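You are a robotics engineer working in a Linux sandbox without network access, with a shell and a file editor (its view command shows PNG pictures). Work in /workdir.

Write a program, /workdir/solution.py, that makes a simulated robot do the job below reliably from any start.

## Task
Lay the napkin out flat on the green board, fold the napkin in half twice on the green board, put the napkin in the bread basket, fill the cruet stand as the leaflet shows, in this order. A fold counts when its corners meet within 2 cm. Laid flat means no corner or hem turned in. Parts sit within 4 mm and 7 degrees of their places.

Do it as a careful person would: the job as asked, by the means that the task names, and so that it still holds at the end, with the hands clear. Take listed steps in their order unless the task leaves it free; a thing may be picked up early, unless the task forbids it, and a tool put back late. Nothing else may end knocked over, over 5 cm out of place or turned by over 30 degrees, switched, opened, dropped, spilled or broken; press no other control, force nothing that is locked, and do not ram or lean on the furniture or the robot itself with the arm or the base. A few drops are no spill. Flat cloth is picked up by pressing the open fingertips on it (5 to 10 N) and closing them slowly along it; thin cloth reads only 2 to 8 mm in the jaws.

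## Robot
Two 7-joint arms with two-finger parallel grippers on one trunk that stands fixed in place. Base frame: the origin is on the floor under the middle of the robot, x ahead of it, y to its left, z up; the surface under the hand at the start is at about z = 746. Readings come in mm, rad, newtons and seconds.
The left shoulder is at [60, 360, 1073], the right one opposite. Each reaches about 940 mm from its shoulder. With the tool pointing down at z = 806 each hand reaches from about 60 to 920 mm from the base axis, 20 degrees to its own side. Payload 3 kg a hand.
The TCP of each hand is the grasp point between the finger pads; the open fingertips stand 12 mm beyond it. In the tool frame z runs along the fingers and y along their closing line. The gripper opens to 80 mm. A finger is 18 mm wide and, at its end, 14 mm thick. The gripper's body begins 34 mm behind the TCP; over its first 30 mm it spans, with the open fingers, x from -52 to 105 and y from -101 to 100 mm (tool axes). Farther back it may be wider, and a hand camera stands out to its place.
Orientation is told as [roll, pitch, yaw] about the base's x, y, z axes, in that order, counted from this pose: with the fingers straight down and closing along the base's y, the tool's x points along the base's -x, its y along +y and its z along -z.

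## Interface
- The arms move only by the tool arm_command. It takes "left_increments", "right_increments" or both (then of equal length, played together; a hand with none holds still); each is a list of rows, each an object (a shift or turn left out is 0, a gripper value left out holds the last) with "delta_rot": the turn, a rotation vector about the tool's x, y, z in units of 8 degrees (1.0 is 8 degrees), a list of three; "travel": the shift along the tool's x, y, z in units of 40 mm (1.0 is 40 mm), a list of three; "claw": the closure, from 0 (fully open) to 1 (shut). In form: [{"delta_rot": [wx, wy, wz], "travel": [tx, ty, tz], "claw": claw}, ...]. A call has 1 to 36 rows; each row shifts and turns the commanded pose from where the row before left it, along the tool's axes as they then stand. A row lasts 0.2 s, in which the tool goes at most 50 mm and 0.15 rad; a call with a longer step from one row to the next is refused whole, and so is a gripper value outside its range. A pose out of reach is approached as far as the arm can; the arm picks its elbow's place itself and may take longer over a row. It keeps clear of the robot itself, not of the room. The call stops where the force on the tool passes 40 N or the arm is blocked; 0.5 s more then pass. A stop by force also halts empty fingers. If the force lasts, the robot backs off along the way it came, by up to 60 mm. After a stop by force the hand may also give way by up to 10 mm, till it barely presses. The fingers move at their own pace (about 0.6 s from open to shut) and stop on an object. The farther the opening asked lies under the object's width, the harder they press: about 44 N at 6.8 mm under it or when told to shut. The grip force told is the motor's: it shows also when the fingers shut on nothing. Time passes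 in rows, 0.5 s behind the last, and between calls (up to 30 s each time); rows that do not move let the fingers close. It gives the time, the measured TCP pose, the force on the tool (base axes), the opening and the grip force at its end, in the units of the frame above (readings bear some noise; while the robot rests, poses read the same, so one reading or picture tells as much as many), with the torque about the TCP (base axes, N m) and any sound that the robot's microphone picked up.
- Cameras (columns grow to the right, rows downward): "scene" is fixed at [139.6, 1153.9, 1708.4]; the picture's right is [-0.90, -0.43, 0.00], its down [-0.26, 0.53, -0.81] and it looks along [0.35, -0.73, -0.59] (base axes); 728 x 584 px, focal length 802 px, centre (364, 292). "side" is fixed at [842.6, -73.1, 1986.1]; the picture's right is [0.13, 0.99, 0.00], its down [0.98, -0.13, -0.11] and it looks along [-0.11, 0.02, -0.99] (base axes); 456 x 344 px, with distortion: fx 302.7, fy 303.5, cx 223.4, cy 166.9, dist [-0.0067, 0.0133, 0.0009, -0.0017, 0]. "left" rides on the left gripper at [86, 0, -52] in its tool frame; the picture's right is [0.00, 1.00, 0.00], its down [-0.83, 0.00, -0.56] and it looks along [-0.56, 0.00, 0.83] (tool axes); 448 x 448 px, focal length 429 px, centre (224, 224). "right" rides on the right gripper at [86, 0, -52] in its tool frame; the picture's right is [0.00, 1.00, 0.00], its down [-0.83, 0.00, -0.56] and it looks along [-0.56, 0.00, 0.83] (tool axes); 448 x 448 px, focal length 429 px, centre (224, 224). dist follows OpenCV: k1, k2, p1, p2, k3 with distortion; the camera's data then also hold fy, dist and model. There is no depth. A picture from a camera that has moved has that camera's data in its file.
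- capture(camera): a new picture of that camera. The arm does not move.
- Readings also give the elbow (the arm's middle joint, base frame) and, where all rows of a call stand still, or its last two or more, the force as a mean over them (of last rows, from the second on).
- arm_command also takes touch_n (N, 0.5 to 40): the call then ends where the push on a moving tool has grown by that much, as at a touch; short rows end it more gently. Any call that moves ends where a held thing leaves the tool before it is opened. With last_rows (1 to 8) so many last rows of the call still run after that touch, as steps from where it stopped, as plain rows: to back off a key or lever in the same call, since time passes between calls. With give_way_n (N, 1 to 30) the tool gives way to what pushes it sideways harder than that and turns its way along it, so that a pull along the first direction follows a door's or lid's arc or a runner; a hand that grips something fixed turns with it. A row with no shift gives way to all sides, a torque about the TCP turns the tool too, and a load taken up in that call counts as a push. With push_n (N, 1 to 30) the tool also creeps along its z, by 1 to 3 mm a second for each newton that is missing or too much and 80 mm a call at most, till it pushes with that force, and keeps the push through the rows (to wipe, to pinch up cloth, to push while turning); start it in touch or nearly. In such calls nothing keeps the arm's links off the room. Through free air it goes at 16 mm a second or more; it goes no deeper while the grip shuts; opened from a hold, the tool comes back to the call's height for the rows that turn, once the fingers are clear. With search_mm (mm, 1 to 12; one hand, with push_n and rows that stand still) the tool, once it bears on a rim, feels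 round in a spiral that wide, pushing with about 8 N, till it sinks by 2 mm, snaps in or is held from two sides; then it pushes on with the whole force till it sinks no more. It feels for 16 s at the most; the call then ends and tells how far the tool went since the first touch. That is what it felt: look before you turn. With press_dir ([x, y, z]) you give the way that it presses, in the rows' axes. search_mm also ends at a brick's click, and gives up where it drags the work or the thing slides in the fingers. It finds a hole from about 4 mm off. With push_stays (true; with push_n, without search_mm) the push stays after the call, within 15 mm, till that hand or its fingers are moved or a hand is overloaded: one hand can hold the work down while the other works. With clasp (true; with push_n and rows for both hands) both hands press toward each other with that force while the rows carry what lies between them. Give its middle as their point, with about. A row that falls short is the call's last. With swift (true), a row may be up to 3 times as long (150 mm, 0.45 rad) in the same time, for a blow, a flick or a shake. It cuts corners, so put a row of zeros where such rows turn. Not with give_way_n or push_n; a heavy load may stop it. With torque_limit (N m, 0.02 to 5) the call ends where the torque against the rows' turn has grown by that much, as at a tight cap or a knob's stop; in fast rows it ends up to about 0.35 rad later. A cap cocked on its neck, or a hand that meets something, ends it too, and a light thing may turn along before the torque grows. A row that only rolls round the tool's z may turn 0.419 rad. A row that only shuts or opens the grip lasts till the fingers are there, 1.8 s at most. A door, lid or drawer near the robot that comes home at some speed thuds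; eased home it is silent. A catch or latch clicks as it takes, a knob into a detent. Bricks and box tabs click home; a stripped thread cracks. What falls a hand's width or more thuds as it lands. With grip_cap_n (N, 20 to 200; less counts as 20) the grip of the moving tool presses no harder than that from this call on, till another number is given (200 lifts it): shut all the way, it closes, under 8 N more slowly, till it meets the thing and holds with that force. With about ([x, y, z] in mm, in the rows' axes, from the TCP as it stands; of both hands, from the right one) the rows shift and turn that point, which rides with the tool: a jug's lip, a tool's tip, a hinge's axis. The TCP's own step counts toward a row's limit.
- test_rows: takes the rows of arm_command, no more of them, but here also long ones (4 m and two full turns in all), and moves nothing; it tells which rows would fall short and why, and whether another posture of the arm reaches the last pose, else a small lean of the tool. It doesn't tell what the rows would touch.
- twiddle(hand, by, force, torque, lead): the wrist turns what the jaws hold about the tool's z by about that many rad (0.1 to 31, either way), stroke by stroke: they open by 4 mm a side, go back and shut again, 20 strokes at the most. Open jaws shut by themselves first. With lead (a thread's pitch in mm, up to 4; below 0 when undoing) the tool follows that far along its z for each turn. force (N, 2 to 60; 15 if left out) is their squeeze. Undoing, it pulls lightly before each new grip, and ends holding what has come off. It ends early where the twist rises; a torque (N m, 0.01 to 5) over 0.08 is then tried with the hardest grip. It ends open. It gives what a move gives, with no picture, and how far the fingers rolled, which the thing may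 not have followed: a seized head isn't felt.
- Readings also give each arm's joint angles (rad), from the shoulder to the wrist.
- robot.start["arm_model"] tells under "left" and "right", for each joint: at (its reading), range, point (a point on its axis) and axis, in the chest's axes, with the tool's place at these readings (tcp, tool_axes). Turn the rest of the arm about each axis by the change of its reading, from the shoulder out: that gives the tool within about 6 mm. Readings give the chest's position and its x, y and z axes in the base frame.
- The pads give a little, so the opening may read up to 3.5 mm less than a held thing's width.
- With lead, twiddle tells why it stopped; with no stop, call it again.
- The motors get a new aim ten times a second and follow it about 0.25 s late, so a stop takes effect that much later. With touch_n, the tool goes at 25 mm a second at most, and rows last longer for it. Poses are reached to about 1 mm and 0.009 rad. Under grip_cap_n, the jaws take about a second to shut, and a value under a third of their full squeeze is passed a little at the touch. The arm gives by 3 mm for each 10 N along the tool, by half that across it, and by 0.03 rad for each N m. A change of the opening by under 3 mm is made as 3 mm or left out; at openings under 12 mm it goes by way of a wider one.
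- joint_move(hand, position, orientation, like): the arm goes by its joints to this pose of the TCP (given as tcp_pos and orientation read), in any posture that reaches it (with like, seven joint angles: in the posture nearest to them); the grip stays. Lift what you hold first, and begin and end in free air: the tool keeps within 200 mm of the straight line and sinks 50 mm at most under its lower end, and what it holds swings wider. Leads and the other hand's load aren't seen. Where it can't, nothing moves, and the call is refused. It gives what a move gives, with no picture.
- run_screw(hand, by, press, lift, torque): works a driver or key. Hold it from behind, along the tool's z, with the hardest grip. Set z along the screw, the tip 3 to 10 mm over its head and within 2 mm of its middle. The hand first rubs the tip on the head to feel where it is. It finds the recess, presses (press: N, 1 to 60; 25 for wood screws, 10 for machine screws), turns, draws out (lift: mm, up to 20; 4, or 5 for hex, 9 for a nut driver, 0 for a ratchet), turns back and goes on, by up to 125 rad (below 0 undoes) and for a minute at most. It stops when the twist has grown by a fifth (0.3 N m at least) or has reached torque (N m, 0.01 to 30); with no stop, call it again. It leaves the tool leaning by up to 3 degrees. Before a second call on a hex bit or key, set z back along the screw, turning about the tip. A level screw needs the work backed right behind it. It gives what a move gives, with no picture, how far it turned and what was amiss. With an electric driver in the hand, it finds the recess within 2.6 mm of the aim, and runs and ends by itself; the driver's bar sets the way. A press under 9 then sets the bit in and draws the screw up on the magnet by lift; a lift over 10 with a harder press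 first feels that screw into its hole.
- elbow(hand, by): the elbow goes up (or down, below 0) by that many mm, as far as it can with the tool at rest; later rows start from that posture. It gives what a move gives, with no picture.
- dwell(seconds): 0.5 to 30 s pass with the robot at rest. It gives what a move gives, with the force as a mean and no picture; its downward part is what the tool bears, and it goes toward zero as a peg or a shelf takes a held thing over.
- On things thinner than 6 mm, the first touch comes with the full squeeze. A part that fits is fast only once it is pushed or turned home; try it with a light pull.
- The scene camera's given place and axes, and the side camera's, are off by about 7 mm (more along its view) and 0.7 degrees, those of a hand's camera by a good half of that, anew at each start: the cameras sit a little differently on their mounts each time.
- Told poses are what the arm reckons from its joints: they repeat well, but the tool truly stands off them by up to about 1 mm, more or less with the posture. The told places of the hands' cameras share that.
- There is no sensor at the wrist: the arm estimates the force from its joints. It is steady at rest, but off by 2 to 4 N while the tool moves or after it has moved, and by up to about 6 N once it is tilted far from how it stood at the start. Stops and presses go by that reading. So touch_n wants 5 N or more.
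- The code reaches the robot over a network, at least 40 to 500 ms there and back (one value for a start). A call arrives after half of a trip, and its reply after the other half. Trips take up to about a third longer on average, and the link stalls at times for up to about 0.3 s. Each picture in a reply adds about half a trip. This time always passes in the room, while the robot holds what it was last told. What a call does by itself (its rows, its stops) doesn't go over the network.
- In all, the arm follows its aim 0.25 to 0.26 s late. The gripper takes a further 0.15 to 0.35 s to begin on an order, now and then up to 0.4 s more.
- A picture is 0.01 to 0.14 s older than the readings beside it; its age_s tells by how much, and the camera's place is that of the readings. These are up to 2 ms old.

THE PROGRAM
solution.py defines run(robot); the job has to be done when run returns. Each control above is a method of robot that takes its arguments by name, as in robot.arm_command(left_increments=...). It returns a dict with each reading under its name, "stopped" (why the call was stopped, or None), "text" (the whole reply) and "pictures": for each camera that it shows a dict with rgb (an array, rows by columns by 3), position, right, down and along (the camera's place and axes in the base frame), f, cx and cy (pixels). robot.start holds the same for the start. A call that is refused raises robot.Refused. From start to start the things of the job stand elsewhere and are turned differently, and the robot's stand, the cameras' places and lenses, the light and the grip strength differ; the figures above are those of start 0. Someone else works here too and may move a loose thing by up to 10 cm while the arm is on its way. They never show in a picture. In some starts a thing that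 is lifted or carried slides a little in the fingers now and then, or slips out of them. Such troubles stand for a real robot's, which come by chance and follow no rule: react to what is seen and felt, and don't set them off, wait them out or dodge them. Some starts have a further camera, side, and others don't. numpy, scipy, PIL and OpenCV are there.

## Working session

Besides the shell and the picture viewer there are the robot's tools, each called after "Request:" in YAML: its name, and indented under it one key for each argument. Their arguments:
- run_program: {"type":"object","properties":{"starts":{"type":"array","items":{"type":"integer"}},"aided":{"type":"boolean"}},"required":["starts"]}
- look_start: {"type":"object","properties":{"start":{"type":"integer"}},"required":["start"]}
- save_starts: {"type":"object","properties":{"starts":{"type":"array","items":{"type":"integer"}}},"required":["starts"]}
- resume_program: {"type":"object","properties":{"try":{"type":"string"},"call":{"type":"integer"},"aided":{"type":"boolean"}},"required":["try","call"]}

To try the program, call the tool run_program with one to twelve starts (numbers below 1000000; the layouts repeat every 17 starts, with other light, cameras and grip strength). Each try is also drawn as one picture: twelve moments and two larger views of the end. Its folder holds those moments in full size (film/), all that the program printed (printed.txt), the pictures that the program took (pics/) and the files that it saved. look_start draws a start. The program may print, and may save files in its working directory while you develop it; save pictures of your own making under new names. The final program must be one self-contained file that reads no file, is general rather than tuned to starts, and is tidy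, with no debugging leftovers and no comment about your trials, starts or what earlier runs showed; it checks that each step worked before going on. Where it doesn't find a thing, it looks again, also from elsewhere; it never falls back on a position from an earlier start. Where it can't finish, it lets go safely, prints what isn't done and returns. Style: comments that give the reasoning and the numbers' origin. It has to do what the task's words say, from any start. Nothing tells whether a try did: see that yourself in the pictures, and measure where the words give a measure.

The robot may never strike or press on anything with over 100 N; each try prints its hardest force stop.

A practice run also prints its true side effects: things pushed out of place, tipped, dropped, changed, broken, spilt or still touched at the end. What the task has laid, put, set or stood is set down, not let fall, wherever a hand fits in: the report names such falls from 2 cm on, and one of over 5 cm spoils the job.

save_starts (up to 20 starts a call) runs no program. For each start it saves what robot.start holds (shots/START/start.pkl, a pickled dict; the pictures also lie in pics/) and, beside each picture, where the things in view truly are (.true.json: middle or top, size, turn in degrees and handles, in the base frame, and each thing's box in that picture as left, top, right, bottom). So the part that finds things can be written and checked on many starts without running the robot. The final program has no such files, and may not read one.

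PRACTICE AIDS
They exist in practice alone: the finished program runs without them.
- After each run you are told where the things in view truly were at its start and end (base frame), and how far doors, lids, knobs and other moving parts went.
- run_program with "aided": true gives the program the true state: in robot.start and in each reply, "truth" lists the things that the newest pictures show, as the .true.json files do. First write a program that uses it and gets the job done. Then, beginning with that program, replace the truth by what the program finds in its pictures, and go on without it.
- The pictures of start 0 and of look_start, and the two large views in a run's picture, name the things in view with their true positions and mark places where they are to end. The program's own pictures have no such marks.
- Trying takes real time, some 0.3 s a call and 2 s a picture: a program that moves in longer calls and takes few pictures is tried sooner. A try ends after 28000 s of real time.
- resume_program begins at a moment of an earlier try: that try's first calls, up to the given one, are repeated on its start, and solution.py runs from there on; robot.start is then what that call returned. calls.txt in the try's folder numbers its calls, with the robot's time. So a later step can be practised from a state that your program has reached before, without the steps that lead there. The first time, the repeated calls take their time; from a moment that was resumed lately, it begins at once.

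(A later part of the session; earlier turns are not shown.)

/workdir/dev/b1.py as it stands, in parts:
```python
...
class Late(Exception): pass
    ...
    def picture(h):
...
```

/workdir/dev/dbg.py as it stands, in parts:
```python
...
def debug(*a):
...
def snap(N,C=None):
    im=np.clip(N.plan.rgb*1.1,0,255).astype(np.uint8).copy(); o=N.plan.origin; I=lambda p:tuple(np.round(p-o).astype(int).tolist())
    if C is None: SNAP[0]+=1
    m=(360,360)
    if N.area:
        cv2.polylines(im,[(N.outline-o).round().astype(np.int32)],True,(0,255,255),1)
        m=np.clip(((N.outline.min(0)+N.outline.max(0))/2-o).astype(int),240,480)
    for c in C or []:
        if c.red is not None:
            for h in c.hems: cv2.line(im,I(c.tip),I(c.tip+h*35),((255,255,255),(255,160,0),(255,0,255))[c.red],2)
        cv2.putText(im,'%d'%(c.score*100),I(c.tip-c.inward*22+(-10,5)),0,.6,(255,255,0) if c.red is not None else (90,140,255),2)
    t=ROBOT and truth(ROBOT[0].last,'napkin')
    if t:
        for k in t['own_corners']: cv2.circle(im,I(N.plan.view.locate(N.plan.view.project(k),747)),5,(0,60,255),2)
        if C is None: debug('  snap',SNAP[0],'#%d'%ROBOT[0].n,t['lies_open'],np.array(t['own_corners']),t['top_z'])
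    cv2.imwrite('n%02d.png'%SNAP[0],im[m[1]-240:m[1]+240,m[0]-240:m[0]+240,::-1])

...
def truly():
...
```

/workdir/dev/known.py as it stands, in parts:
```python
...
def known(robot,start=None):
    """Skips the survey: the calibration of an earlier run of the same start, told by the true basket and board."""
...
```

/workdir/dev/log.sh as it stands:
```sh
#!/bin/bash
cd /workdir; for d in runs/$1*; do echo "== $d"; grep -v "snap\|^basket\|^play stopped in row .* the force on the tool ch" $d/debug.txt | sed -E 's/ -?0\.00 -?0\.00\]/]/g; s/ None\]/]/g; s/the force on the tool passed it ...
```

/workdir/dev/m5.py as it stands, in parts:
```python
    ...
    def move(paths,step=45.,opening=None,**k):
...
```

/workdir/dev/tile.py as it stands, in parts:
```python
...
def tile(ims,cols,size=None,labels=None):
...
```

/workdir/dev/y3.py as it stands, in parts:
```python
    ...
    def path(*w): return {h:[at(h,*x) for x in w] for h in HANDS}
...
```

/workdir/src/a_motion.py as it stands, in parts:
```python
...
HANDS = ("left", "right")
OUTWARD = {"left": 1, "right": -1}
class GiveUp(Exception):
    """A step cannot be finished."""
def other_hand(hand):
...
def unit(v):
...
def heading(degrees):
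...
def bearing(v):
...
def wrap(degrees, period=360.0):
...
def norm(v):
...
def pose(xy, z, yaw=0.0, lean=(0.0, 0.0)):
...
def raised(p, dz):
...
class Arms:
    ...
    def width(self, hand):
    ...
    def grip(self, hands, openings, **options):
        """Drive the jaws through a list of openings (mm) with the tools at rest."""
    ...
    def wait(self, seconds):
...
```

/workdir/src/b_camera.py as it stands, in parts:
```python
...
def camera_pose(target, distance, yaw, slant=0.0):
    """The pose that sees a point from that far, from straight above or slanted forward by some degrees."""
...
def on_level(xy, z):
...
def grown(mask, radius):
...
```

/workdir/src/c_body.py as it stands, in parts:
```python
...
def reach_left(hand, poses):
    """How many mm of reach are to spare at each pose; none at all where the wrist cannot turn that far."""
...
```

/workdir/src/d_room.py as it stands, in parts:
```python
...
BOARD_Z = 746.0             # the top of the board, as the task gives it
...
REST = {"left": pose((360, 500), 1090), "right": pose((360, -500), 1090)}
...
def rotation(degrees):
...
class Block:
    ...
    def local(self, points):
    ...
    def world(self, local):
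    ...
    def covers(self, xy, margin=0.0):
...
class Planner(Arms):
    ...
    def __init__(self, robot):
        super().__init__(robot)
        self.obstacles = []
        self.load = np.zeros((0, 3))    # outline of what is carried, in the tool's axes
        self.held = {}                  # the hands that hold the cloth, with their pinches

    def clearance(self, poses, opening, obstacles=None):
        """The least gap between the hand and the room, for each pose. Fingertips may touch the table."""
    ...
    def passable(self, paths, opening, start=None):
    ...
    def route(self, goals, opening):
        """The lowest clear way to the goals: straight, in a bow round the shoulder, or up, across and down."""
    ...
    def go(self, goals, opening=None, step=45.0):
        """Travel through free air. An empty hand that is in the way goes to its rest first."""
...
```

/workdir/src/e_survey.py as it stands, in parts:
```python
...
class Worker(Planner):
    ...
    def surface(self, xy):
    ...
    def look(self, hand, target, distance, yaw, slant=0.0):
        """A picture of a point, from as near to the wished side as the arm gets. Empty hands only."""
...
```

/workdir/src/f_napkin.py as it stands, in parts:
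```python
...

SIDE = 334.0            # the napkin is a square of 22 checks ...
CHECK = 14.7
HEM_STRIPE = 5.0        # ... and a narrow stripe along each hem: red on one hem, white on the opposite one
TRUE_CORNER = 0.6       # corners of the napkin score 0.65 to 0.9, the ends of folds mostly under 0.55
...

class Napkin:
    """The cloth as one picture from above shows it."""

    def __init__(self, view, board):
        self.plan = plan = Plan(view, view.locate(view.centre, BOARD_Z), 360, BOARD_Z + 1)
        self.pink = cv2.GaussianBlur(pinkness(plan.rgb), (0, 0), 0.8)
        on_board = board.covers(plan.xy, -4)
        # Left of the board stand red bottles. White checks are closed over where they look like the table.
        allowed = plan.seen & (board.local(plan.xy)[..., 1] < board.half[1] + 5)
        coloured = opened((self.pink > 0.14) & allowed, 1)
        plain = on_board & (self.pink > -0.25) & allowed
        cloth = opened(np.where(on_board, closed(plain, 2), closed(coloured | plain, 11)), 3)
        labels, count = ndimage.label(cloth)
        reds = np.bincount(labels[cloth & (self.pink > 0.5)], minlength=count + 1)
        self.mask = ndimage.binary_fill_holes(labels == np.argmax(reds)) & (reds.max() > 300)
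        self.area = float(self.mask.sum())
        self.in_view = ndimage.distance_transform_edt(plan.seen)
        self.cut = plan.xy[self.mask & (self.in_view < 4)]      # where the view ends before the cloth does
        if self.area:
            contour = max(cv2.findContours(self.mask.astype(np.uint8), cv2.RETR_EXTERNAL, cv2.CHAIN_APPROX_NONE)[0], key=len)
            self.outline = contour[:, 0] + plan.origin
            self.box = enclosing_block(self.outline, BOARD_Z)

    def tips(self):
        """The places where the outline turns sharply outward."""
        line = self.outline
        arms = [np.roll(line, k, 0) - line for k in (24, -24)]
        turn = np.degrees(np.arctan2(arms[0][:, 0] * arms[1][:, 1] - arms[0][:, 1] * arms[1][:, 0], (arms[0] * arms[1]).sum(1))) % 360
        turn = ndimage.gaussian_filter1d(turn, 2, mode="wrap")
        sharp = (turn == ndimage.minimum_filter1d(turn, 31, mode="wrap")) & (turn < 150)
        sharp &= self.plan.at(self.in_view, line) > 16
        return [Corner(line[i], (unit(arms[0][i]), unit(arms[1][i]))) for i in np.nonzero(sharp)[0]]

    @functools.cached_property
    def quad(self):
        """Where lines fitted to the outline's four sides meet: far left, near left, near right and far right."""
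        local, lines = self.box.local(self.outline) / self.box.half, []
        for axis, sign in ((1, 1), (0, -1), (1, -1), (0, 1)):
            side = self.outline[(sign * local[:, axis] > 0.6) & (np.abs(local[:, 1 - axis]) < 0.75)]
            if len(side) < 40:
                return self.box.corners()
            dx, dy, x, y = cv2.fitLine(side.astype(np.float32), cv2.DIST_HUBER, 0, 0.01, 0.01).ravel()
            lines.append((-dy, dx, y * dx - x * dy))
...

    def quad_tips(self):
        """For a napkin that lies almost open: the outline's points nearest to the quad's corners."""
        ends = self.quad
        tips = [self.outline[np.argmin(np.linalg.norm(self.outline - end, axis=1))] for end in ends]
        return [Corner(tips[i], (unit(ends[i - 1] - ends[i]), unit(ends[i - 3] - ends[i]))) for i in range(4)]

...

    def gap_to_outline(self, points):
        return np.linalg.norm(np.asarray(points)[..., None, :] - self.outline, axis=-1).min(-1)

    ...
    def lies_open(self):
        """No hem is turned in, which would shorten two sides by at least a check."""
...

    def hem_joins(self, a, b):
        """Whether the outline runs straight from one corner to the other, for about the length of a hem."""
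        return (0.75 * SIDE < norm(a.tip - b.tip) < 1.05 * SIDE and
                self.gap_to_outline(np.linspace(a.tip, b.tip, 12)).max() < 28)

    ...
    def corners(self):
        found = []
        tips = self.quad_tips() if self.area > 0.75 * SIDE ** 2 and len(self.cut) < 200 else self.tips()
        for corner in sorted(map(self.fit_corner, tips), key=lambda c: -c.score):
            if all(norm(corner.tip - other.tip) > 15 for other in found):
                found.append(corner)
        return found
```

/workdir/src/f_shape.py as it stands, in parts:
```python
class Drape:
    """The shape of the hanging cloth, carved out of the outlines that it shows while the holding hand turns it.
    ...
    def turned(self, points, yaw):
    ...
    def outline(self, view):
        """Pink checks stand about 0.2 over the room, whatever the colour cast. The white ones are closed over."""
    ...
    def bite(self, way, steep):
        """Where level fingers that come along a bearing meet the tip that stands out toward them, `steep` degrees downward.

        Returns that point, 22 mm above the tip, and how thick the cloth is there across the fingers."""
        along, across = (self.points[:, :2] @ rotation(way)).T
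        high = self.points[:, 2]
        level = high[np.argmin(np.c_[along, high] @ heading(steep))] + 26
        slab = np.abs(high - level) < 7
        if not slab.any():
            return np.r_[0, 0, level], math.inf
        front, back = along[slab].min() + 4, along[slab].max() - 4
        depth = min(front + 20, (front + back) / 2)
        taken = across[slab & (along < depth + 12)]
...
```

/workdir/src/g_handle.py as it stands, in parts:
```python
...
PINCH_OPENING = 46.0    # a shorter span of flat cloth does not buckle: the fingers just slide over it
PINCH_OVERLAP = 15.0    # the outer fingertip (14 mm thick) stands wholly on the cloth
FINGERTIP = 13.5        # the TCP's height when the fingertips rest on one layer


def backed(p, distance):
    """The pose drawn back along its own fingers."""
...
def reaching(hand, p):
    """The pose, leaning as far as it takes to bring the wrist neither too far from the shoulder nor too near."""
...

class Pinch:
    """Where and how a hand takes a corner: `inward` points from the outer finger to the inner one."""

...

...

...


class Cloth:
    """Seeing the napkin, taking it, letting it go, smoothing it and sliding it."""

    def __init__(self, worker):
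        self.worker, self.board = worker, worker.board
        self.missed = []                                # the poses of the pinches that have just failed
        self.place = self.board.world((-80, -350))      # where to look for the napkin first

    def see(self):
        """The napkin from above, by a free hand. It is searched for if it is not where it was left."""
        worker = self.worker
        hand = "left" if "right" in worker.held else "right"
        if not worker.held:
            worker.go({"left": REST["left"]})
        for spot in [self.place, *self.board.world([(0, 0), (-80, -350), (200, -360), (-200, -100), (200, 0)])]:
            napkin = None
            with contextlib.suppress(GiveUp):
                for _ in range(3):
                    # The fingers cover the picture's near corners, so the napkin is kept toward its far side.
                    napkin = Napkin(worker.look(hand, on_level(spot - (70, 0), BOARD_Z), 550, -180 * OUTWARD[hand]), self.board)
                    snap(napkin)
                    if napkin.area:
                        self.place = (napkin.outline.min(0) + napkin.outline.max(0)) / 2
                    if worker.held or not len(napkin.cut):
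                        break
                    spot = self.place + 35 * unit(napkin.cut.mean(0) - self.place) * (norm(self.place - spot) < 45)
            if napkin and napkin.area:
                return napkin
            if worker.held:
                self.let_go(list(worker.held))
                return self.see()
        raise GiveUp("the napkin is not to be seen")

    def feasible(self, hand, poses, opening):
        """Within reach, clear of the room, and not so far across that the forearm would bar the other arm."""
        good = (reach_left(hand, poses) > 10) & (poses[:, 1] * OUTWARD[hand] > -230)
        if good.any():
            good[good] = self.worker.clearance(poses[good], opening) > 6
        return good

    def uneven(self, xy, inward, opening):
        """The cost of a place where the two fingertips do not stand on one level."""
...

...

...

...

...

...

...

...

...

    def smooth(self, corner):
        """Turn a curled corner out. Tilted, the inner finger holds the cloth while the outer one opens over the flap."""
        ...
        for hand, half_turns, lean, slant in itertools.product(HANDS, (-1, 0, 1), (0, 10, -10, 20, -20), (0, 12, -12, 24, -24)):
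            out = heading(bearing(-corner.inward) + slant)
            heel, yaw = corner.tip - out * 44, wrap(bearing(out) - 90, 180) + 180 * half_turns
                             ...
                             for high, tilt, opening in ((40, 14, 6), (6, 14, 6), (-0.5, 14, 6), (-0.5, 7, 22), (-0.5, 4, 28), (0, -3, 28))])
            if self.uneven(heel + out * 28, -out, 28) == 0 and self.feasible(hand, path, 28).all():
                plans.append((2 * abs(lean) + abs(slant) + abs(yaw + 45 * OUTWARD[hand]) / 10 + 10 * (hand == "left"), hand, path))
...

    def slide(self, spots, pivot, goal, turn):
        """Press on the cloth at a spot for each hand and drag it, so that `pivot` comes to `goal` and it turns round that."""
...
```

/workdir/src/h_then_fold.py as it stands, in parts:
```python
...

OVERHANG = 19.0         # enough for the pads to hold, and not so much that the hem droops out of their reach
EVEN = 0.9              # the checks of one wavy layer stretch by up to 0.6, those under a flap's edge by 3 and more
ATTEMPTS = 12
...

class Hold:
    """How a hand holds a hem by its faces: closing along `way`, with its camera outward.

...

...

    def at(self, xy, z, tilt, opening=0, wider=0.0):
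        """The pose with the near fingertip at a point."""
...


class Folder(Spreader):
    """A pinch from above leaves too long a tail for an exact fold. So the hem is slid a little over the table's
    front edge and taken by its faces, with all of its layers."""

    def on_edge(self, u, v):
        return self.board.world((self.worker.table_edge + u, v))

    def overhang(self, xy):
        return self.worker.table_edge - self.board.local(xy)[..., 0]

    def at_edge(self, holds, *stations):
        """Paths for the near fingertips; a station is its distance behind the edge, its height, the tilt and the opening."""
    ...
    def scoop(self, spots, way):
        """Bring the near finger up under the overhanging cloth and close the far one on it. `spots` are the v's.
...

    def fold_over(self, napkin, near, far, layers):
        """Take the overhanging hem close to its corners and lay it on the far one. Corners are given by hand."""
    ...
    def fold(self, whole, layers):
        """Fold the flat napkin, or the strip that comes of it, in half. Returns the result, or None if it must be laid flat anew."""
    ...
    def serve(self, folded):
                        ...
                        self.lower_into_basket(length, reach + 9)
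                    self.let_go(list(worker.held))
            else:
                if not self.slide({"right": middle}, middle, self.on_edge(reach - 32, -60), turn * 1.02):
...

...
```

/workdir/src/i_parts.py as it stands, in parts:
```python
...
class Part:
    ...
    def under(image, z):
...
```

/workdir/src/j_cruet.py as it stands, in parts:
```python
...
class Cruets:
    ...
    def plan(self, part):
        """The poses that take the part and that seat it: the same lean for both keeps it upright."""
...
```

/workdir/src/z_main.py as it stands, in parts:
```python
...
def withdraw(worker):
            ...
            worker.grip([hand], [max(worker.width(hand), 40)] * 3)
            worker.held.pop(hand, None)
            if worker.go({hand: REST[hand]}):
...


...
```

View /workdir/view/a.png

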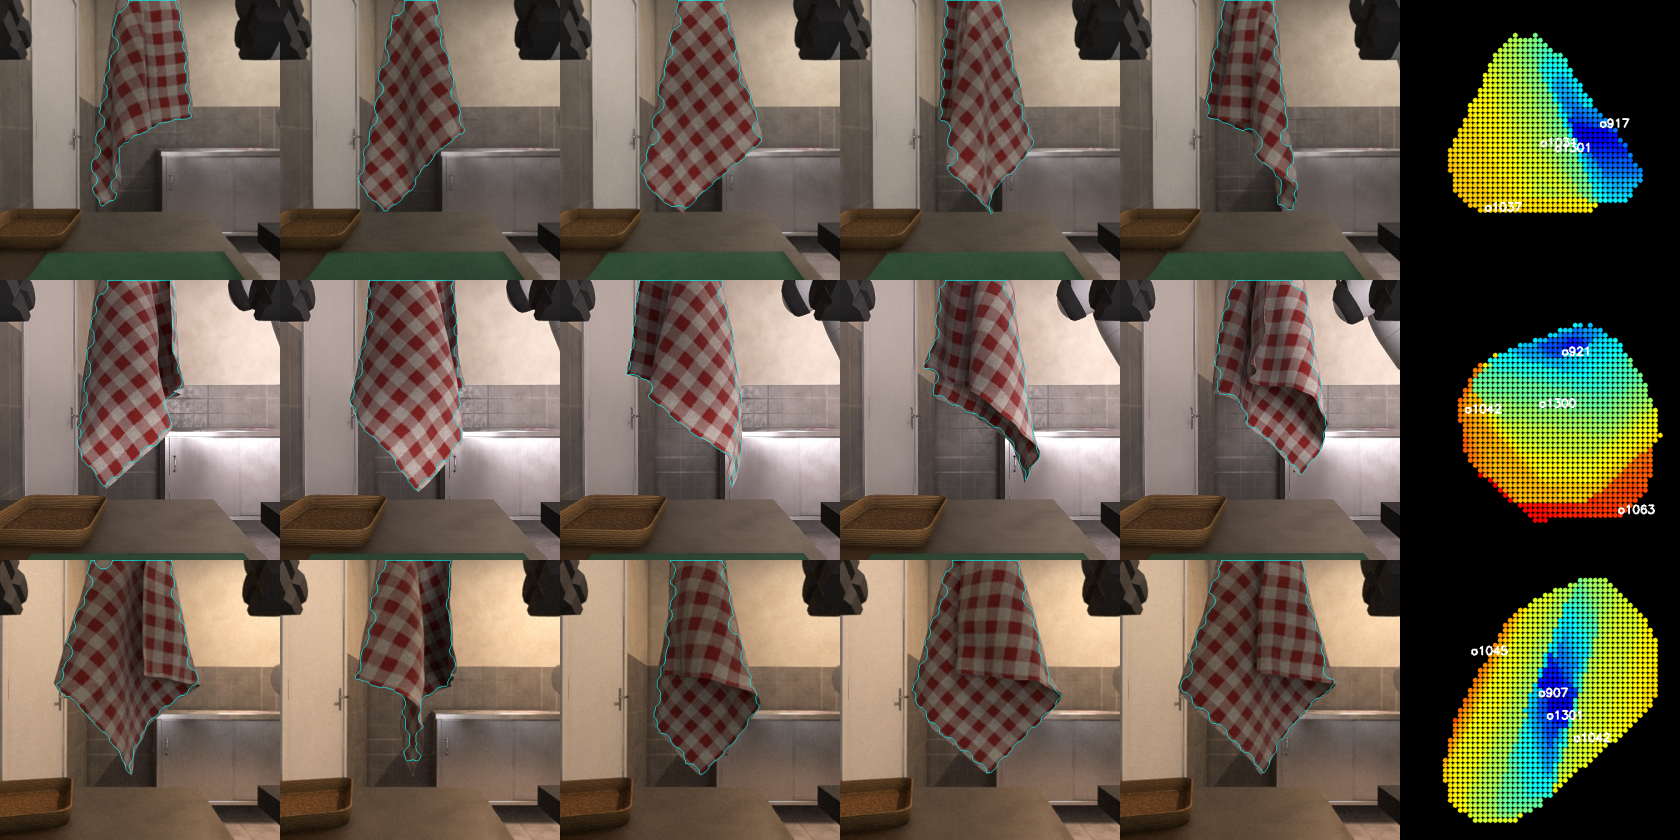

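```bash
cd /workdir; python3 - <<'EOF'
import re
# ---- f_napkin: drop corner templates
s=open('src/f_napkin.py').read()
a=s.index('HEM_STRIPE = 5.0'); b=s.index('class Napkin:')
s=s[:a]+'\n\n'+s[b:]
s=s.replace('''SIDE = 334.0            # the napkin is a square of 22 checks ...
CHECK = 14.7
''','''SIDE = 334.0            # the napkin is a square of 22 checks and a narrow stripe along each hem
CHECK = 14.7
''')
a=s.index('    def tips(self):'); b=s.index('    @functools.cached_property\n    def quad')
s=s[:a]+s[b:]
a=s.index('    def quad_tips(self):'); b=s.index('    def gap_to_outline')
s=s[:a]+'''    def nearest(self, point):
        return self.outline[np.argmin(np.linalg.norm(self.outline - point, axis=1))]

    def edges(self):
        """The straight stretches of the outline's hull, as pairs of ends that run anticlockwise."""
        hull = cv2.convexHull(self.outline.astype(np.float32))
        ends = cv2.approxPolyDP(hull, 9, True)[:, 0].astype(float)
        return list(zip(ends, np.roll(ends, -1, 0)))

'''+s[b:]
s=s[:s.index('\n    def hem_joins')]
s=s.replace('''        self.in_view = ndimage.distance_transform_edt(plan.seen)
        self.cut = plan.xy[self.mask & (self.in_view < 4)]      # where the view ends before the cloth does
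''','''        self.cut = plan.xy[self.mask & grown(~plan.seen, 3)]    # where the view ends before the cloth does
''')
open('src/f_napkin.py','w').write(s)

s=open('src/f_shape.py').read()
s=s.replace('''        Returns that point, 22 mm above the tip, and how thick the cloth is there across the fingers."""''','''        Returns that point, 20 mm above the tip, and how thick the cloth is there across the fingers."""''').replace('heading(steep))] + 26','heading(steep))] + 20')
open('src/f_shape.py','w').write(s)

# ---- g_handle
s=open('src/g_handle.py').read()
f=open('src/h_then_fold.py').read()
hold=f[f.index('class Hold:'):f.index('class Folder(')]
edge=f[f.index('    def on_edge('):f.index('    def fold_over(')]
f=f.replace(hold,'').replace(edge,'').replace('''OVERHANG = 19.0         # enough for the pads to hold, and not so much that the hem droops out of their reach
''','').replace('''    """A pinch from above leaves too long a tail for an exact fold. So the hem is slid a little over the table's
    front edge and taken by its faces, with all of its layers."""
''','''    """Each fold takes the near edge at the table's front, with all of its layers, and lays it on the far one."""
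''')
open('src/h_then_fold.py','w').write(f)
head=s[:s.index('class Pinch:')].replace('''PINCH_OVERLAP = 15.0    # the outer fingertip (14 mm thick) stands wholly on the cloth
''','').replace('''rest on one layer
''','''rest on one layer
OVERHANG = 19.0         # of a hem over the table's edge: enough for the pads, and not drooping out of their reach
''')
smooth=s[s.index('    def smooth('):s.index('    def slide(')]
slide=s[s.index('    def slide('):]
smooth=smooth.replace('def smooth(self, corner):','def smooth(self, tip, outward):').replace('bearing(-corner.inward)','bearing(outward)').replace('corner.tip','tip').replace('self.uneven(heel + out * 28, -out, 28) == 0','self.level(heel + out * 28, out, 28)')
new=head+hold+'''class Cloth:
    """Seeing the napkin, taking it, letting it go, smoothing it and sliding it.

    A pinch from above leaves a lasting crease and a long tail. So it serves only to pick the cloth up by its middle;
    a hem is slid a little over the table's front edge and taken by its faces."""

    def __init__(self, worker):
        self.worker, self.board = worker, worker.board
        self.missed = []                                # where pinches have just failed
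        self.place = self.board.world((-80, -350))      # where to look for the napkin first

    def see(self):
        """The napkin from above. It is searched for if it is not where it was left."""
        worker = self.worker
        self.let_go()
        worker.go({"left": REST["left"]})
        for spot in [self.place, *self.board.world([(0, 0), (-80, -350), (200, -360), (-200, -100), (200, 0)])]:
            napkin = None
            with contextlib.suppress(GiveUp):
                for _ in range(3):
                    # The fingers cover the picture's near corners, so the napkin is kept toward its far side.
                    napkin = Napkin(worker.look("right", on_level(spot - (70, 0), BOARD_Z), 550, 180), self.board)
                    snap(napkin)
                    if napkin.area:
                        self.place = (napkin.outline.min(0) + napkin.outline.max(0)) / 2
                    if not len(napkin.cut):
                        break
                    spot = self.place + 35 * unit(napkin.cut.mean(0) - self.place) * (norm(self.place - spot) < 45)
            if napkin and napkin.area:
                return napkin
        raise GiveUp("the napkin is not to be seen")

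    def feasible(self, hand, poses, opening):
        """Within reach, clear of the room, and not so far across that the forearm would bar the other arm."""
        good = (reach_left(hand, poses) > 10) & (poses[:, 1] * OUTWARD[hand] > -230)
        if good.any():
            good[good] = self.worker.clearance(poses[good], opening) > 6
        return good

    def level(self, xy, way, opening):
        """Whether both fingertips stand on one level, behind the table's edge."""
        tips = [xy + way * side * (opening / 2 + 12) for side in (1, -1)]
        return self.overhang(tips).max() < -3 and len(set(map(self.worker.surface, tips))) == 1

    def press_on(self, poses, opening, gap=3):
        """Set the fingertips on the cloth and let them settle evenly. A strong push would overshoot on its way in."""
        worker = self.worker
        stopped = (worker.go({h: backed(p, 60) for h, p in poses.items()}, opening) or
                   worker.move({h: backed(p, gap) for h, p in poses.items()}, 15) or
                   worker.grip(poses, [opening] * (8 + gap // 2), push_n=6, give_way_n=1, grip_cap_n=20))
        if stopped:
            debug("press stopped", stopped[:70], poses)
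            self.back_off(poses)
        return not stopped

    def back_off(self, hands):
        self.worker.move({h: backed(self.worker.aim[h], 55) for h in hands}, 20)

    def pinch(self, napkin):
        """Press the right hand's open fingertips on the cloth, well inside its outline, and close them along it."""
        worker, plans = self.worker, []
        opening = PINCH_OPENING + 10 * min(len(self.missed), 3)
        depth = ndimage.distance_transform_edt(napkin.mask)[::10, ::10]
        inner = depth > min(40, depth.max() - 10)
        for xy, deep in zip(napkin.plan.xy[::10, ::10][inner], depth[inner]):
            cost = sum(40 * (norm(xy - spot) < 25) for spot in self.missed) - min(deep, 70) + norm(xy - (500, -250)) / 20
            plans += [(cost + abs(yaw - 90) / 30, xy, yaw) for yaw in (0, 45, 90, 135)]
        for _, xy, yaw in sorted(plans, key=lambda plan: plan[0]):
            p = reaching("right", pose(xy, worker.surface(xy) + FINGERTIP, yaw))
            if self.level(xy, heading(yaw + 90), opening) and self.feasible("right", p[None], opening)[0]:
                break
        else:
            raise GiveUp("the napkin lies out of reach")
        if self.press_on({"right": p}, opening, gap=14):
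            worker.grip(["right"], [opening] * 2 + list(np.linspace(opening, 0, 13)[1:]) + [0] * 2, push_n=10)
            worker.held.add("right")
            debug("pinch", p, worker.width("right"))
            self.carry([{"right": raised(worker.aim["right"], 50)}], 12)
        self.missed = [] if worker.held else self.missed + [xy]

    def play(self, stations, step=30.0):
        """Carry the cloth through a list of poses if that way is clear."""
        clear = self.worker.passable({h: [station[h] for station in stations] for h in stations[0]}, 0)
        if not clear:
            debug("play no clear way", stations)
        return clear and self.carry(stations, step)

    def carry(self, stations, step):
        """Move the holding hands through a list of poses. False if one was stopped or has lost the cloth."""
        worker = self.worker
        stopped = worker.move({h: [station[h] for station in stations] for h in stations[0]}, step)
        lost = {hand for hand in worker.held if not 0.5 < worker.width(hand) < 25}
        worker.held -= lost
        if stopped or lost:
            debug("play", str(stopped)[:60], lost, {h: worker.at(h) for h in stations[0]})
        return not stopped and not lost

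    def release(self):
        """Open the hands, which are low over the table, and lift them off the cloth."""
        worker, hands = self.worker, sorted(self.worker.held)
        if hands:
            worker.grip(hands, [10, 20, 30, 40, 50, 50, 50])
            worker.held.clear()
            worker.move({h: reaching(h, raised(worker.aim[h], 60)) for h in hands}, 20)

    def let_go(self):
        """Set down anyhow whatever is still held: near the board's middle or, if there is no way there, straight below."""
        worker = self.worker
        if len(worker.held) == 1:
            worker.go({other_hand(hand): REST[other_hand(hand)] for hand in worker.held})
        if worker.held:
            apart = 125 * (len(worker.held) - 1)
            down = {h: reaching(h, pose(self.board.world((-60, OUTWARD[h] * apart - 40)), BOARD_Z + 40, -90 * OUTWARD[h])) for h in worker.held}
            if worker.route(down, 50) is None:
                down = {h: raised(worker.aim[h], min(0.0, BOARD_Z + 50 - worker.aim[h][2])) for h in down}
            worker.go(down, step=25)
            self.place = np.mean([worker.aim[h][:2] for h in down], 0)
            self.release()

'''+smooth+slide+'\n'+edge.rstrip('\n')+'\n'
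new=new.replace('''    def overhang(self, xy):''','''    def overhang(self, xy):''')
open('src/g_handle.py','w').write(new)
s=open('src/d_room.py').read()
s=s.replace('self.held = {}                  # the hands that hold the cloth, with their pinches','self.held = set()               # the hands that hold the cloth')
open('src/d_room.py','w').write(s)
s=open('src/h_then_fold.py').read()
s=s.replace('                    self.let_go(list(worker.held))\n','')
open('src/h_then_fold.py','w').write(s)
s=open('src/z_main.py').read()
s=s.replace('worker.held.pop(hand, None)','worker.held.discard(hand)')
open('src/z_main.py','w').write(s)
EOF
cat > src/h_spread.py <<'EOF'


# ----------------------------------------------------------------------------- laying the napkin flat

STATION = np.array([550.0, 0.0, 1325.0])    # as high as both hands get upright; the cloth's diagonal hangs clear from here
CORNER_HANG = 395.0                         # only a napkin held at a corner hangs down farther
LEVEL = 82.0                                # the lean of a hand that takes the hanging cloth from the side
# The way of the hands as they lay the cloth, as distance from its end and height. The lower hem touches the board
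# while they already move along it, and is dragged for 4 cm, so that it is drawn out and not tucked under.
LAYING = ((385, 390), (365, 335), (350, 310), (295, 273), (95, 73), (32, 12), (0, 0))
ROUNDS = 30
CURLED, TURNED_IN = 11.0, 15.0      # how far a corner's outline stays back: up to 10 mm when flat, 17 mm and more when tucked


class Spreader(Cloth):
    """Hung from any point, the napkin's lowest tip is a corner. Hung from that corner and from a point of a far hem,
    it can be laid down with one whole hem free. Hung from that hem and laid down again, it lies flat."""

    def scan(self, holder):
        """Turn the hanging cloth before the other hand's camera, which looks up at it from the side."""
        worker, taker, sights = self.worker, other_hand(holder), []
        camera = camera_pose(on_level(STATION[:2], 1030), 345, -90 * OUTWARD[taker], 106)
        if worker.go({taker: camera}, 80):
            return None
        for yaw in np.linspace(-150, -10, 6) * OUTWARD[holder]:
            if not self.carry([{holder: pose(STATION, STATION[2], yaw)}], 30):
                return None
            worker.wait(0.5)
            sights.append((worker.picture(taker), yaw))
        drape = Drape(STATION, sights)
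        return drape if len(drape.points) > 1000 else None

    def catch(self, holder, drape, lowest):
        """Turn the cloth's lowest tip, or else a high and narrow fold, toward the other hand, and close that on it."""
        worker, taker, plans = self.worker, other_hand(holder), []
        for way in range(0, 360, 10):
            point, thick = drape.bite(way, 85 if lowest else 25)
            for swing in (0, 20, -20):
                approach = swing - 90 * OUTWARD[taker]
                yaw = wrap(approach - way + 80 * OUTWARD[holder]) - 80 * OUTWARD[holder]
                if abs(yaw + 80 * OUTWARD[holder]) < 125:
                    plans.append((thick + abs(swing) / 4 - 0.45 * point[2], yaw, approach, point, thick))
        _, yaw, approach, point, thick = min(plans, key=lambda plan: plan[0])
        if not self.carry([{holder: pose(STATION, STATION[2], yaw)}], 30):
            return False
        worker.wait(1.0)
        lag = drape.lag(worker.picture(taker), yaw)
        target = drape.turned(point, yaw + lag)
        p = pose(target, target[2], approach, heading(approach) * LEVEL)
        debug("catch", lowest, "hang", STATION[2] - drape.points[:, 2].min(), "yaw", yaw, approach, lag, target, thick, truly())
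        if worker.move({taker: backed(p, 70)}, opening=80) or worker.move({taker: backed(p, 0 if lowest else -8)}, 15):
            return False
        peek()
        worker.grip([taker], [60, 40, 20, 0, 0, 0], grip_cap_n=20)
        debug("  width", worker.width(taker))
        if 0.5 < worker.width(taker) < 25:
            worker.held.add(taker)
            return True
        worker.move({taker: backed(p, 120)}, 20, 80)
        return False

    def swing(self, holder, angles, aside):
        """Stations that raise the taker and bring the holder round it to its own side, by angles from straight above.

        The taker comes upright on the way; `aside` is how far it makes room."""
        worker, taker, side = self.worker, other_hand(holder), OUTWARD[holder]
        high, low = worker.aim[holder], worker.aim[taker]
        length, stations = norm(high[:3] - low[:3]) - 22, []
        for angle in angles:
            up, out = heading(angle) * length
            part = angle / angles[-1]
            xy = low[:2] + (STATION[:2] - (0, side * aside) - low[:2]) * part
            p = pose(xy, STATION[2] - max(up, 0), low[3] + (90 * side - low[3]) * part, low[4:] * min(1, 1.6 * (1 - part)))
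            stations.append({taker: p, holder: pose(xy + (0, side * out), p[2] + up, high[3])})
        return stations

    def open_in_air(self, napkin):
        """Pick the cloth up, hand it over by its lowest tip till it hangs from a corner, then lay it down with both hands."""
        worker, holder = self.worker, "right"
        self.pinch(napkin)
        lifted = reaching(holder, raised(worker.aim[holder], 350))
        if not worker.held or not self.play([{holder: lifted}, {holder: pose(STATION, STATION[2], 150)}], 40):
            return
        self.place = STATION[:2]
        for _ in range(6):
            drape = self.scan(holder)
            if drape is None:
                return
            short = STATION[2] - drape.points[:, 2].min() < CORNER_HANG
            if not self.catch(holder, drape, short):
                continue
            if not short:
                span = norm(worker.aim["left"][:3] - worker.aim["right"][:3])
                if self.play(self.swing(holder, (20, 45, 68, 90), span / 2)):
                    # The free hem is aslant to the line between the hands, the more so the longer that line is.
                    self.lay(span - 12, -1, -OUTWARD[holder] * min(25, math.degrees(math.acos(min(1, SIDE / (span + 30))))))
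                return
            if not self.play(self.swing(holder, (20, 45, 70, 95, 125), 0)):
                return
            worker.grip([holder], [20, 40, 60, 80])
            worker.held.remove(holder)
            holder = other_hand(holder)

    def lay(self, span, cloth_side, turn=0.0):
        """Draw the hanging cloth down over the board, so that it lies beyond the hands (1) or before them (-1)."""
        worker, way = self.worker, heading(self.board.yaw + turn) * cloth_side
        # The left hand keeps off the bottles. At the end the fingers lean toward the cloth, so that it leaves them flat.
        middle = self.board.world((-168 if cloth_side > 0 else 125, min(-20, 95 - span / 2)))
        across = heading(self.board.yaw + turn + 90) * span / 2
        stations = [{h: reaching(h, pose(middle + OUTWARD[h] * across + way * far, BOARD_Z + 28 + high, worker.aim[h][3], way * 20 * (high < 100)))
                     for h in HANDS} for far, high in LAYING]
        self.place = middle + way * 150
        debug("lay", span, cloth_side, turn, stations[-1])
        if self.play(stations[:1]):
            worker.wait(1.0)
            peek()
            if self.play(stations[1:], 22):
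                self.release()

    def slide_hem(self, hem, turn, goal):
        """Bring a hem's middle to a goal and turn it, with the hands on the cloth behind it."""
        spots = {h: hem + rotation(self.board.yaw - turn) @ (95, 115 * OUTWARD[h]) for h in HANDS}
        spots["left"] -= heading(self.board.yaw + 90) * max(0.0, self.board.local(spots["left"])[1] - 88)
        return self.slide(spots, hem, goal, turn)

    def free_hem(self, napkin):
        """The longest straight edge that faces the robot, as its length and two points near its ends; or None."""
        found = []
        for left, right in napkin.edges():
            turn, along = wrap(self.board.yaw + 90 - bearing(left - right)), unit(right - left)
            if abs(turn) < 65 and norm(right - left) > 230:
                found.append((norm(right - left) - 1.2 * abs(turn), norm(right - left),
                              napkin.nearest(left + 32 * along), napkin.nearest(right - 32 * along)))
        return max(found, key=lambda edge: edge[0])[1:] if found else None

    def lay_again(self, left, right, cloth_side):
        """Take the near edge at two points, let the cloth hang from it and lay it down anew."""
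        span, turn = norm(left - right), wrap(self.board.yaw + 90 - bearing(left - right))
        if self.slide_hem((left + right) / 2, turn, self.on_edge(-OVERHANG, -37)):
            if holds := self.scoop({h: OUTWARD[h] * span / 2 - 37 for h in HANDS}, heading(self.board.yaw)):
                lift = self.at_edge(holds, (10, 50, 15, 0), (70, 180, 5, 0))
                if self.carry([{h: lift[h][i] for h in HANDS} for i in range(2)], 20):
                    self.lay(span - 3, cloth_side)

    def lay_flat(self):
        """Open the napkin, turn curled corners out and see that all of it lies on the board."""
        board, smoothed, sides = self.board, 0, None
        for _ in range(ROUNDS):
            napkin = self.see()
            debug("t", self.worker.now["time"], "area", napkin.area / SIDE ** 2, (napkin.sides(), napkin.dents()) if napkin.area > 0.8 * SIDE ** 2 else "")
            middle, goal = napkin.box.centre, board.world((-10, -20))
            if napkin.lies_open():
                dents = napkin.dents()[0]
                if (not board.covers(napkin.quad, 2).all() or board.local(middle)[1] > 5) and norm(goal - middle) > 12:
                    self.slide({"right": middle + unit(goal - middle) * 70}, middle, goal, board.yaw - napkin.box.yaw)
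                    continue
                if dents.max() > (CURLED, TURNED_IN, math.inf)[smoothed]:
                    for corner in napkin.quad[dents > CURLED]:
                        self.smooth(napkin.nearest(corner), unit(corner - middle))
                    smoothed += 1
                    continue
                if dents.max() < TURNED_IN and board.covers(napkin.quad, 8).all():
                    return napkin
            smoothed = 0
            hem = self.free_hem(napkin) if napkin.area > 0.45 * SIDE ** 2 and board.covers(middle) else None
            debug("hem", hem, sides)
            if hem is None or sides is not None and len(sides) > 3:
                self.open_in_air(napkin)
                sides = []
            elif self.overhang(napkin.outline).max() > 3:
                self.slide({"right": middle + heading(board.yaw) * 40}, middle, middle + heading(board.yaw) * 60, 0)
            else:
                # An edge that is not a whole hem, or has been tried, goes to the far side, which brings the other one near.
                sides = (sides or []) + [1 if hem[0] > SIDE - 25 and (sides or [0])[-1] != 1 else -1]
                self.lay_again(*hem[1:], sides[-1])
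        self.let_go()
        raise GiveUp("the napkin does not lie flat")
EOF
python3 - <<'EOF'
s=open('/workdir/dev/dbg.py').read()
a=s.index('    for c in C or []:'); b=s.index('    t=ROBOT and truth')
s=s[:a]+s[b:]+'''def peek(): ROBOT[0].capture(camera='scene')
'''
open('/workdir/dev/dbg.py','w').write(s)
EOF
cat > dev/a2.py <<'EOF'
def run(robot):
    robot,A=known(robot); C=Folder(A)
    N=C.see(); C.open_in_air(N); debug('T',A.now['time']); N=C.see(); debug(N.area/SIDE**2,C.free_hem(N))
EOF
grep -n "held" src/i_parts.py src/j_cruet.py src/h_then_fold.py; dev/exp.sh dev/arm0.py dev/known.py dev/a2.py
python3 - <<'EOF'
exec(open('/workdir/dev/base.py').read())
sq=np.array([[0,0],[100,0],[100,100],[0,100]],np.float32); print(cv2.approxPolyDP(cv2.convexHull(sq),9,True)[:,0])
for h in HANDS:
    print(h,reach_left(h,pose(STATION,STATION[2],-80*OUTWARD[h])),camera_pose(on_level(STATION[:2], 1030), 345, -90 * OUTWARD[h], 106))
EOF
```

```text
src/j_cruet.py:115:        """The view without what the seated parts, the stand's handle and a held part cover."""
src/j_cruet.py:176:        """Lift what is held and bring it to a pose; False if it is lost on the way."""
src/j_cruet.py:184:        """Down until the held part touches; slowly, since a stop comes 0.25 s late. Returns the height left."""
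src/j_cruet.py:192:        """Carry the held part over its hole and let it down. False if it was lost or did not go in."""
src/h_then_fold.py:80:        if self.carry([{h: holds[h].at(goals[h], BOARD_Z + 14, -10, 0, wider) for h in HANDS}], 8) or worker.held:
src/h_then_fold.py:83:            worker.held.clear()
src/h_then_fold.py:141:            worker.held.clear()
[[  0.   0.]
 [100.   0.]
 [100. 100.]
 [  0. 100.]]
left 25.377776018865006 [ 5.50000000e+02  2.55261809e+02  1.00022810e+03 -9.00000000e+01
  4.39035877e-15 -7.17000000e+01]
right 25.377776018865006 [ 5.50000000e+02 -2.55261809e+02  1.00022810e+03  9.00000000e+01
  4.39035877e-15  7.17000000e+01]
```

Request:
run_program:
  starts: [55,60,64,59]
  aided: true

```text
start 55: the program ran to its end; ended at 106 s after 45 calls; force stops 0; side effects: none; picture: runs/095_start55/film.png
truly, at the start (base frame, mm): napkin middle [497.0, -403.0, 755.0], its own corners [[542.0, -359.0, 741.0], [592.0, -427.0, 747.0], [527.0, -515.0, 741.0], [419.0, -317.0, 741.0]], 31% lying open; green board top [545.0, -60.0, 746.0], turned 90.0 degrees; bread basket top [844.0, -408.0, 745.0], turned -91.0 degrees; cruet stand middle [630.0, 273.0, 796.0], turned -90.0 degrees; oil cruet middle [438.0, 336.0, 810.0], turned 83.0 degrees; chilli oil bottle middle [513.0, 284.0, 789.0], turned -121.0 degrees; vinegar cruet middle [620.0, 450.0, 810.0], turned -85.0 degrees; salt shaker middle [517.0, 190.0, 773.0], turned -171.0 degrees; toothpick holder middle [549.0, 451.0, 771.0], turned -160.0 degrees; pepper shaker middle [424.0, 243.0, 773.0], turned 43.0 degrees; cruet stand leaflet middle [865.0, 140.0, 873.0], turned -87.0 degrees
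truly, at the end (base frame, mm): napkin middle [488.0, -163.0, 763.0], its own corners [[559.0, -109.0, 749.0], [469.0, -36.0, 747.0], [555.0, -218.0, 747.0], [420.0, -145.0, 747.0]], 22% lying open; green board top [545.0, -60.0, 746.0], turned 90.0 degrees; bread basket top [844.0, -408.0, 745.0], turned -91.0 degrees; cruet stand middle [630.0, 273.0, 796.0], turned -90.0 degrees; oil cruet middle [438.0, 336.0, 810.0], turned 83.0 degrees; chilli oil bottle middle [513.0, 284.0, 789.0], turned -121.0 degrees; vinegar cruet middle [620.0, 450.0, 810.0], turned -85.0 degrees; salt shaker middle [517.0, 190.0, 773.0], turned -171.0 degrees; toothpick holder middle [549.0, 451.0, 771.0], turned -160.0 degrees; pepper shaker middle [424.0, 243.0, 773.0], turned 43.0 degrees

start 60: the program ran to its end; ended at 96 s after 44 calls; force stops 0; side effects: none; picture: runs/095_start60/film.png
truly, at the start (base frame, mm): napkin middle [486.0, -296.0, 758.0], its own corners [[546.0, -254.0, 741.0], [580.0, -345.0, 742.0], [464.0, -397.0, 741.0], [376.0, -181.0, 741.0]], 32% lying open; green board top [545.0, 40.0, 746.0], turned 90.0 degrees; bread basket top [761.0, -322.0, 745.0], turned -93.0 degrees; cruet stand middle [610.0, 370.0, 796.0], turned 86.0 degrees; oil cruet middle [571.0, 596.0, 810.0], turned 175.0 degrees; chilli oil bottle middle [484.0, 508.0, 789.0], turned -106.0 degrees; vinegar cruet middle [476.0, 271.0, 810.0], turned 38.0 degrees; salt shaker middle [479.0, 349.0, 773.0], turned -103.0 degrees; toothpick holder middle [569.0, 509.0, 771.0], turned -124.0 degrees; pepper shaker middle [406.0, 369.0, 773.0], turned 33.0 degrees; bread basket middle [761.0, -322.0, 760.0], turned -93.0 degrees; cruet stand leaflet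 middle [884.0, 258.0, 873.0], turned -91.0 degrees
truly, at the end (base frame, mm): napkin middle [475.0, -60.0, 760.0], its own corners [[501.0, 158.0, 748.0], [473.0, -116.0, 747.0], [432.0, -220.0, 741.0], [514.0, -60.0, 750.0]], 31% lying open; green board top [545.0, 40.0, 746.0], turned 90.0 degrees; bread basket top [761.0, -322.0, 745.0], turned -93.0 degrees; cruet stand middle [610.0, 370.0, 796.0], turned 86.0 degrees; oil cruet middle [571.0, 596.0, 810.0], turned 175.0 degrees; chilli oil bottle middle [484.0, 508.0, 789.0], turned -106.0 degrees; vinegar cruet middle [476.0, 271.0, 810.0], turned 38.0 degrees; salt shaker middle [479.0, 349.0, 773.0], turned -103.0 degrees; toothpick holder middle [569.0, 509.0, 771.0], turned -124.0 degrees; pepper shaker middle [406.0, 369.0, 773.0], turned 33.0 degrees

start 64: the program ran to its end; ended at 235 s after 138 calls; force stops 0; side effects: none; picture: runs/095_start64/film.png
truly, at the start (base frame, mm): napkin middle [546.0, -238.0, 755.0], its own corners [[583.0, -183.0, 741.0], [628.0, -329.0, 741.0], [531.0, -365.0, 741.0], [430.0, -168.0, 741.0]], 36% lying open; green board top [595.0, 90.0, 746.0], turned 90.0 degrees; bread basket top [823.0, -303.0, 745.0], turned -77.0 degrees; cruet stand middle [701.0, 412.0, 796.0], turned -15.0 degrees; oil cruet middle [441.0, 413.0, 810.0], turned -151.0 degrees; chilli oil bottle middle [775.0, 554.0, 789.0], turned -111.0 degrees; vinegar cruet middle [550.0, 389.0, 810.0], turned -152.0 degrees; salt shaker middle [478.0, 319.0, 773.0], turned 144.0 degrees; toothpick holder middle [390.0, 322.0, 771.0], turned -107.0 degrees; pepper shaker middle [565.0, 469.0, 773.0], turned 9.0 degrees; bread basket middle [823.0, -303.0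, 760.0], turned -77.0 degrees
truly, at the end (base frame, mm): napkin middle [627.0, 61.0, 749.0], its own corners [[745.0, -55.0, 747.0], [702.0, 151.0, 767.0], [428.0, 175.0, 747.0], [520.0, -142.0, 745.0]], 86% lying open; green board top [595.0, 90.0, 746.0], turned 90.0 degrees; bread basket top [823.0, -303.0, 745.0], turned -77.0 degrees; cruet stand middle [701.0, 412.0, 796.0], turned -15.0 degrees; oil cruet middle [441.0, 413.0, 810.0], turned -151.0 degrees; chilli oil bottle middle [775.0, 554.0, 789.0], turned -111.0 degrees; vinegar cruet middle [550.0, 389.0, 810.0], turned -152.0 degrees; salt shaker middle [478.0, 319.0, 773.0], turned 144.0 degrees; toothpick holder middle [390.0, 322.0, 771.0], turned -107.0 degrees; pepper shaker middle [565.0, 469.0, 773.0], turned 9.0 degrees

start 59: the program ran to its end; ended at 174 s after 80 calls; force stops 0; side effects: none; picture: runs/095_start59/film.png
truly, at the start (base frame, mm): napkin middle [607.0, -441.0, 756.0], its own corners [[656.0, -416.0, 741.0], [699.0, -469.0, 749.0], [631.0, -557.0, 741.0], [491.0, -367.0, 743.0]], 32% lying open; green board top [695.0, -60.0, 746.0], turned 90.0 degrees; bread basket top [929.0, -409.0, 745.0], turned -94.0 degrees; cruet stand middle [802.0, 292.0, 796.0], turned -20.0 degrees; oil cruet middle [637.0, 192.0, 810.0], turned 117.0 degrees; chilli oil bottle middle [563.0, 221.0, 789.0], turned 70.0 degrees; vinegar cruet middle [582.0, 325.0, 810.0], turned -96.0 degrees; salt shaker middle [635.0, 257.0, 773.0], turned -62.0 degrees; toothpick holder middle [822.0, 442.0, 771.0], turned -64.0 degrees; pepper shaker middle [703.0, 166.0, 773.0], turned -72.0 degrees
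truly, at the end (base frame, mm): napkin middle [753.0, -100.0, 750.0], its own corners [[556.0, -6.0, 755.0], [816.0, -16.0, 748.0], [804.0, -193.0, 747.0], [634.0, -228.0, 748.0]], 72% lying open; green board top [695.0, -60.0, 746.0], turned 90.0 degrees; bread basket top [929.0, -409.0, 745.0], turned -94.0 degrees; cruet stand middle [802.0, 292.0, 796.0], turned -20.0 degrees; oil cruet middle [637.0, 192.0, 810.0], turned 117.0 degrees; chilli oil bottle middle [563.0, 221.0, 789.0], turned 70.0 degrees; vinegar cruet middle [582.0, 325.0, 810.0], turned -96.0 degrees; salt shaker middle [635.0, 257.0, 773.0], turned -62.0 degrees; toothpick holder middle [822.0, 442.0, 771.0], turned -64.0 degrees; pepper shaker middle [703.0, 166.0, 773.0], turned -72.0 degrees
```

```bash
cd /workdir; dev/log.sh 095 260; python3 - <<'P'
import sys,glob,cv2; sys.path.insert(0,'dev'); from tile import tile
ims=[];lab=[]
for s in (64,59):
    for f in sorted(glob.glob(f'runs/095_start{s}/pics/*_scene.png'))[1:]:
        ims.append(cv2.imread(f)[60:460,130:530]); lab.append(f'{s} '+f[-13:-4])
    ims.append(cv2.imread(sorted(glob.glob(f'runs/095_start{s}/n*.png'))[-1])); lab.append('end')
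print(len(ims))
cv2.imwrite('view/a.png',tile(ims,6,300,lab))
P
```

```text
== runs/095_start55
pinch [468 -417 754 90] 5.1
catch True hang 212 yaw 180 -90 -15 [522 19.9 1133] 24.0 [[499 61 1163] [524 -10.0 1112] [591 66 1200] [508 -23.0 1202]]
  width 1.70
play no clear way [{left:[527 16.7 1162 -90 0.00 -82] right:[527 -42 1325 180]} {left:[532 12.7 1203 -90 0.00 -82] right:[532 -110 1325 180]} {left:[538 8.7 1266 -90 0.00 -58] right:[538 -154 1325 180]} {left:[543 4.8 1325 -90 0.00 -31] right:[543 -168 1310 18
T 73
0.22 None
== runs/095_start59
pinch [560 -464 754 90] 3.7
catch True hang 256 yaw -40 -70 -21 [498 5.4 1089] 26.4 [[554 -84 1097] [483 -14.0 1048] [504 49 1178] [584 14.0 1193]]
  width 1.70
catch False hang 404 yaw 40 90 9 [558 -51 1081] 78 [[584 10.0 1003] [518 -26.0 1311] [607 -10.0 1079] [587 4.0 907]]
  width 2.40
lay 238 -1 -0.00 {left:[820 33 774 40 10.3 -13.0] right:[819 -205 774 90 -2.36 3.6]}
T 162
0.74 [281 [564 -38] [635 -242]]
== runs/095_start60
pinch [487 -310 754 90] 3.2
catch True hang 196 yaw 200 -90 3 [497 26.2 1149] 28.0 [[483 22.0 1101] [592 22.0 1207] [610 10.0 1214] [524 12.0 1103]]
  width 1.80
play no clear way [{left:[505 22.0 1171 -90 0.00 -82] right:[505 -34 1325 200]} {left:[516 16.8 1209 -90 0.00 -82] right:[516 -99 1325 200]} {left:[527 11.5 1269 -90 0.00 -58] right:[527 -142 1325 200]} {left:[537 6.3 1325 -90 0.00 -31] right:[537 -157 1311 20
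T 73
0.29 [268 [448 85] [400 -116]]
== runs/095_start64
pinch [508 -251 754 90] 3.0
catch True hang 236 yaw 90 -90 0 [564 44 1109] 12.0 [[621 28.0 1133] [534 -29.0 1071] [547 -77 1220] [531 17.0 1208]]
  width 1.90
catch True hang 356 yaw -50 90 3 [577 -58 989] 34 [[517 -79 1139] [508 17.0 1244] [570 32 986] [603 -31 981]]
  width 1.90
catch True hang 372 yaw -10.0 -90 18 [593 59 973] 8.1 [[502 -8.0 999] [603 30 945] [519 8.0 1138] [510 -1.00 1239]]
  width 1.60
catch False hang 396 yaw 0.00 90 0 [556 -56 1101] 100 [[600 -53 1092] [529 4.0 1283] [480 12.0 1010] [590 14.0 914]]
  width 2.20
lay 218 -1 -0.00 {left:[720 180 774 0.00 -20.0 -0.03] right:[720 -38 774 90 -14.6 2.60]}
T 223
0.88 [328 [437 144] [507 -109]]
16
```

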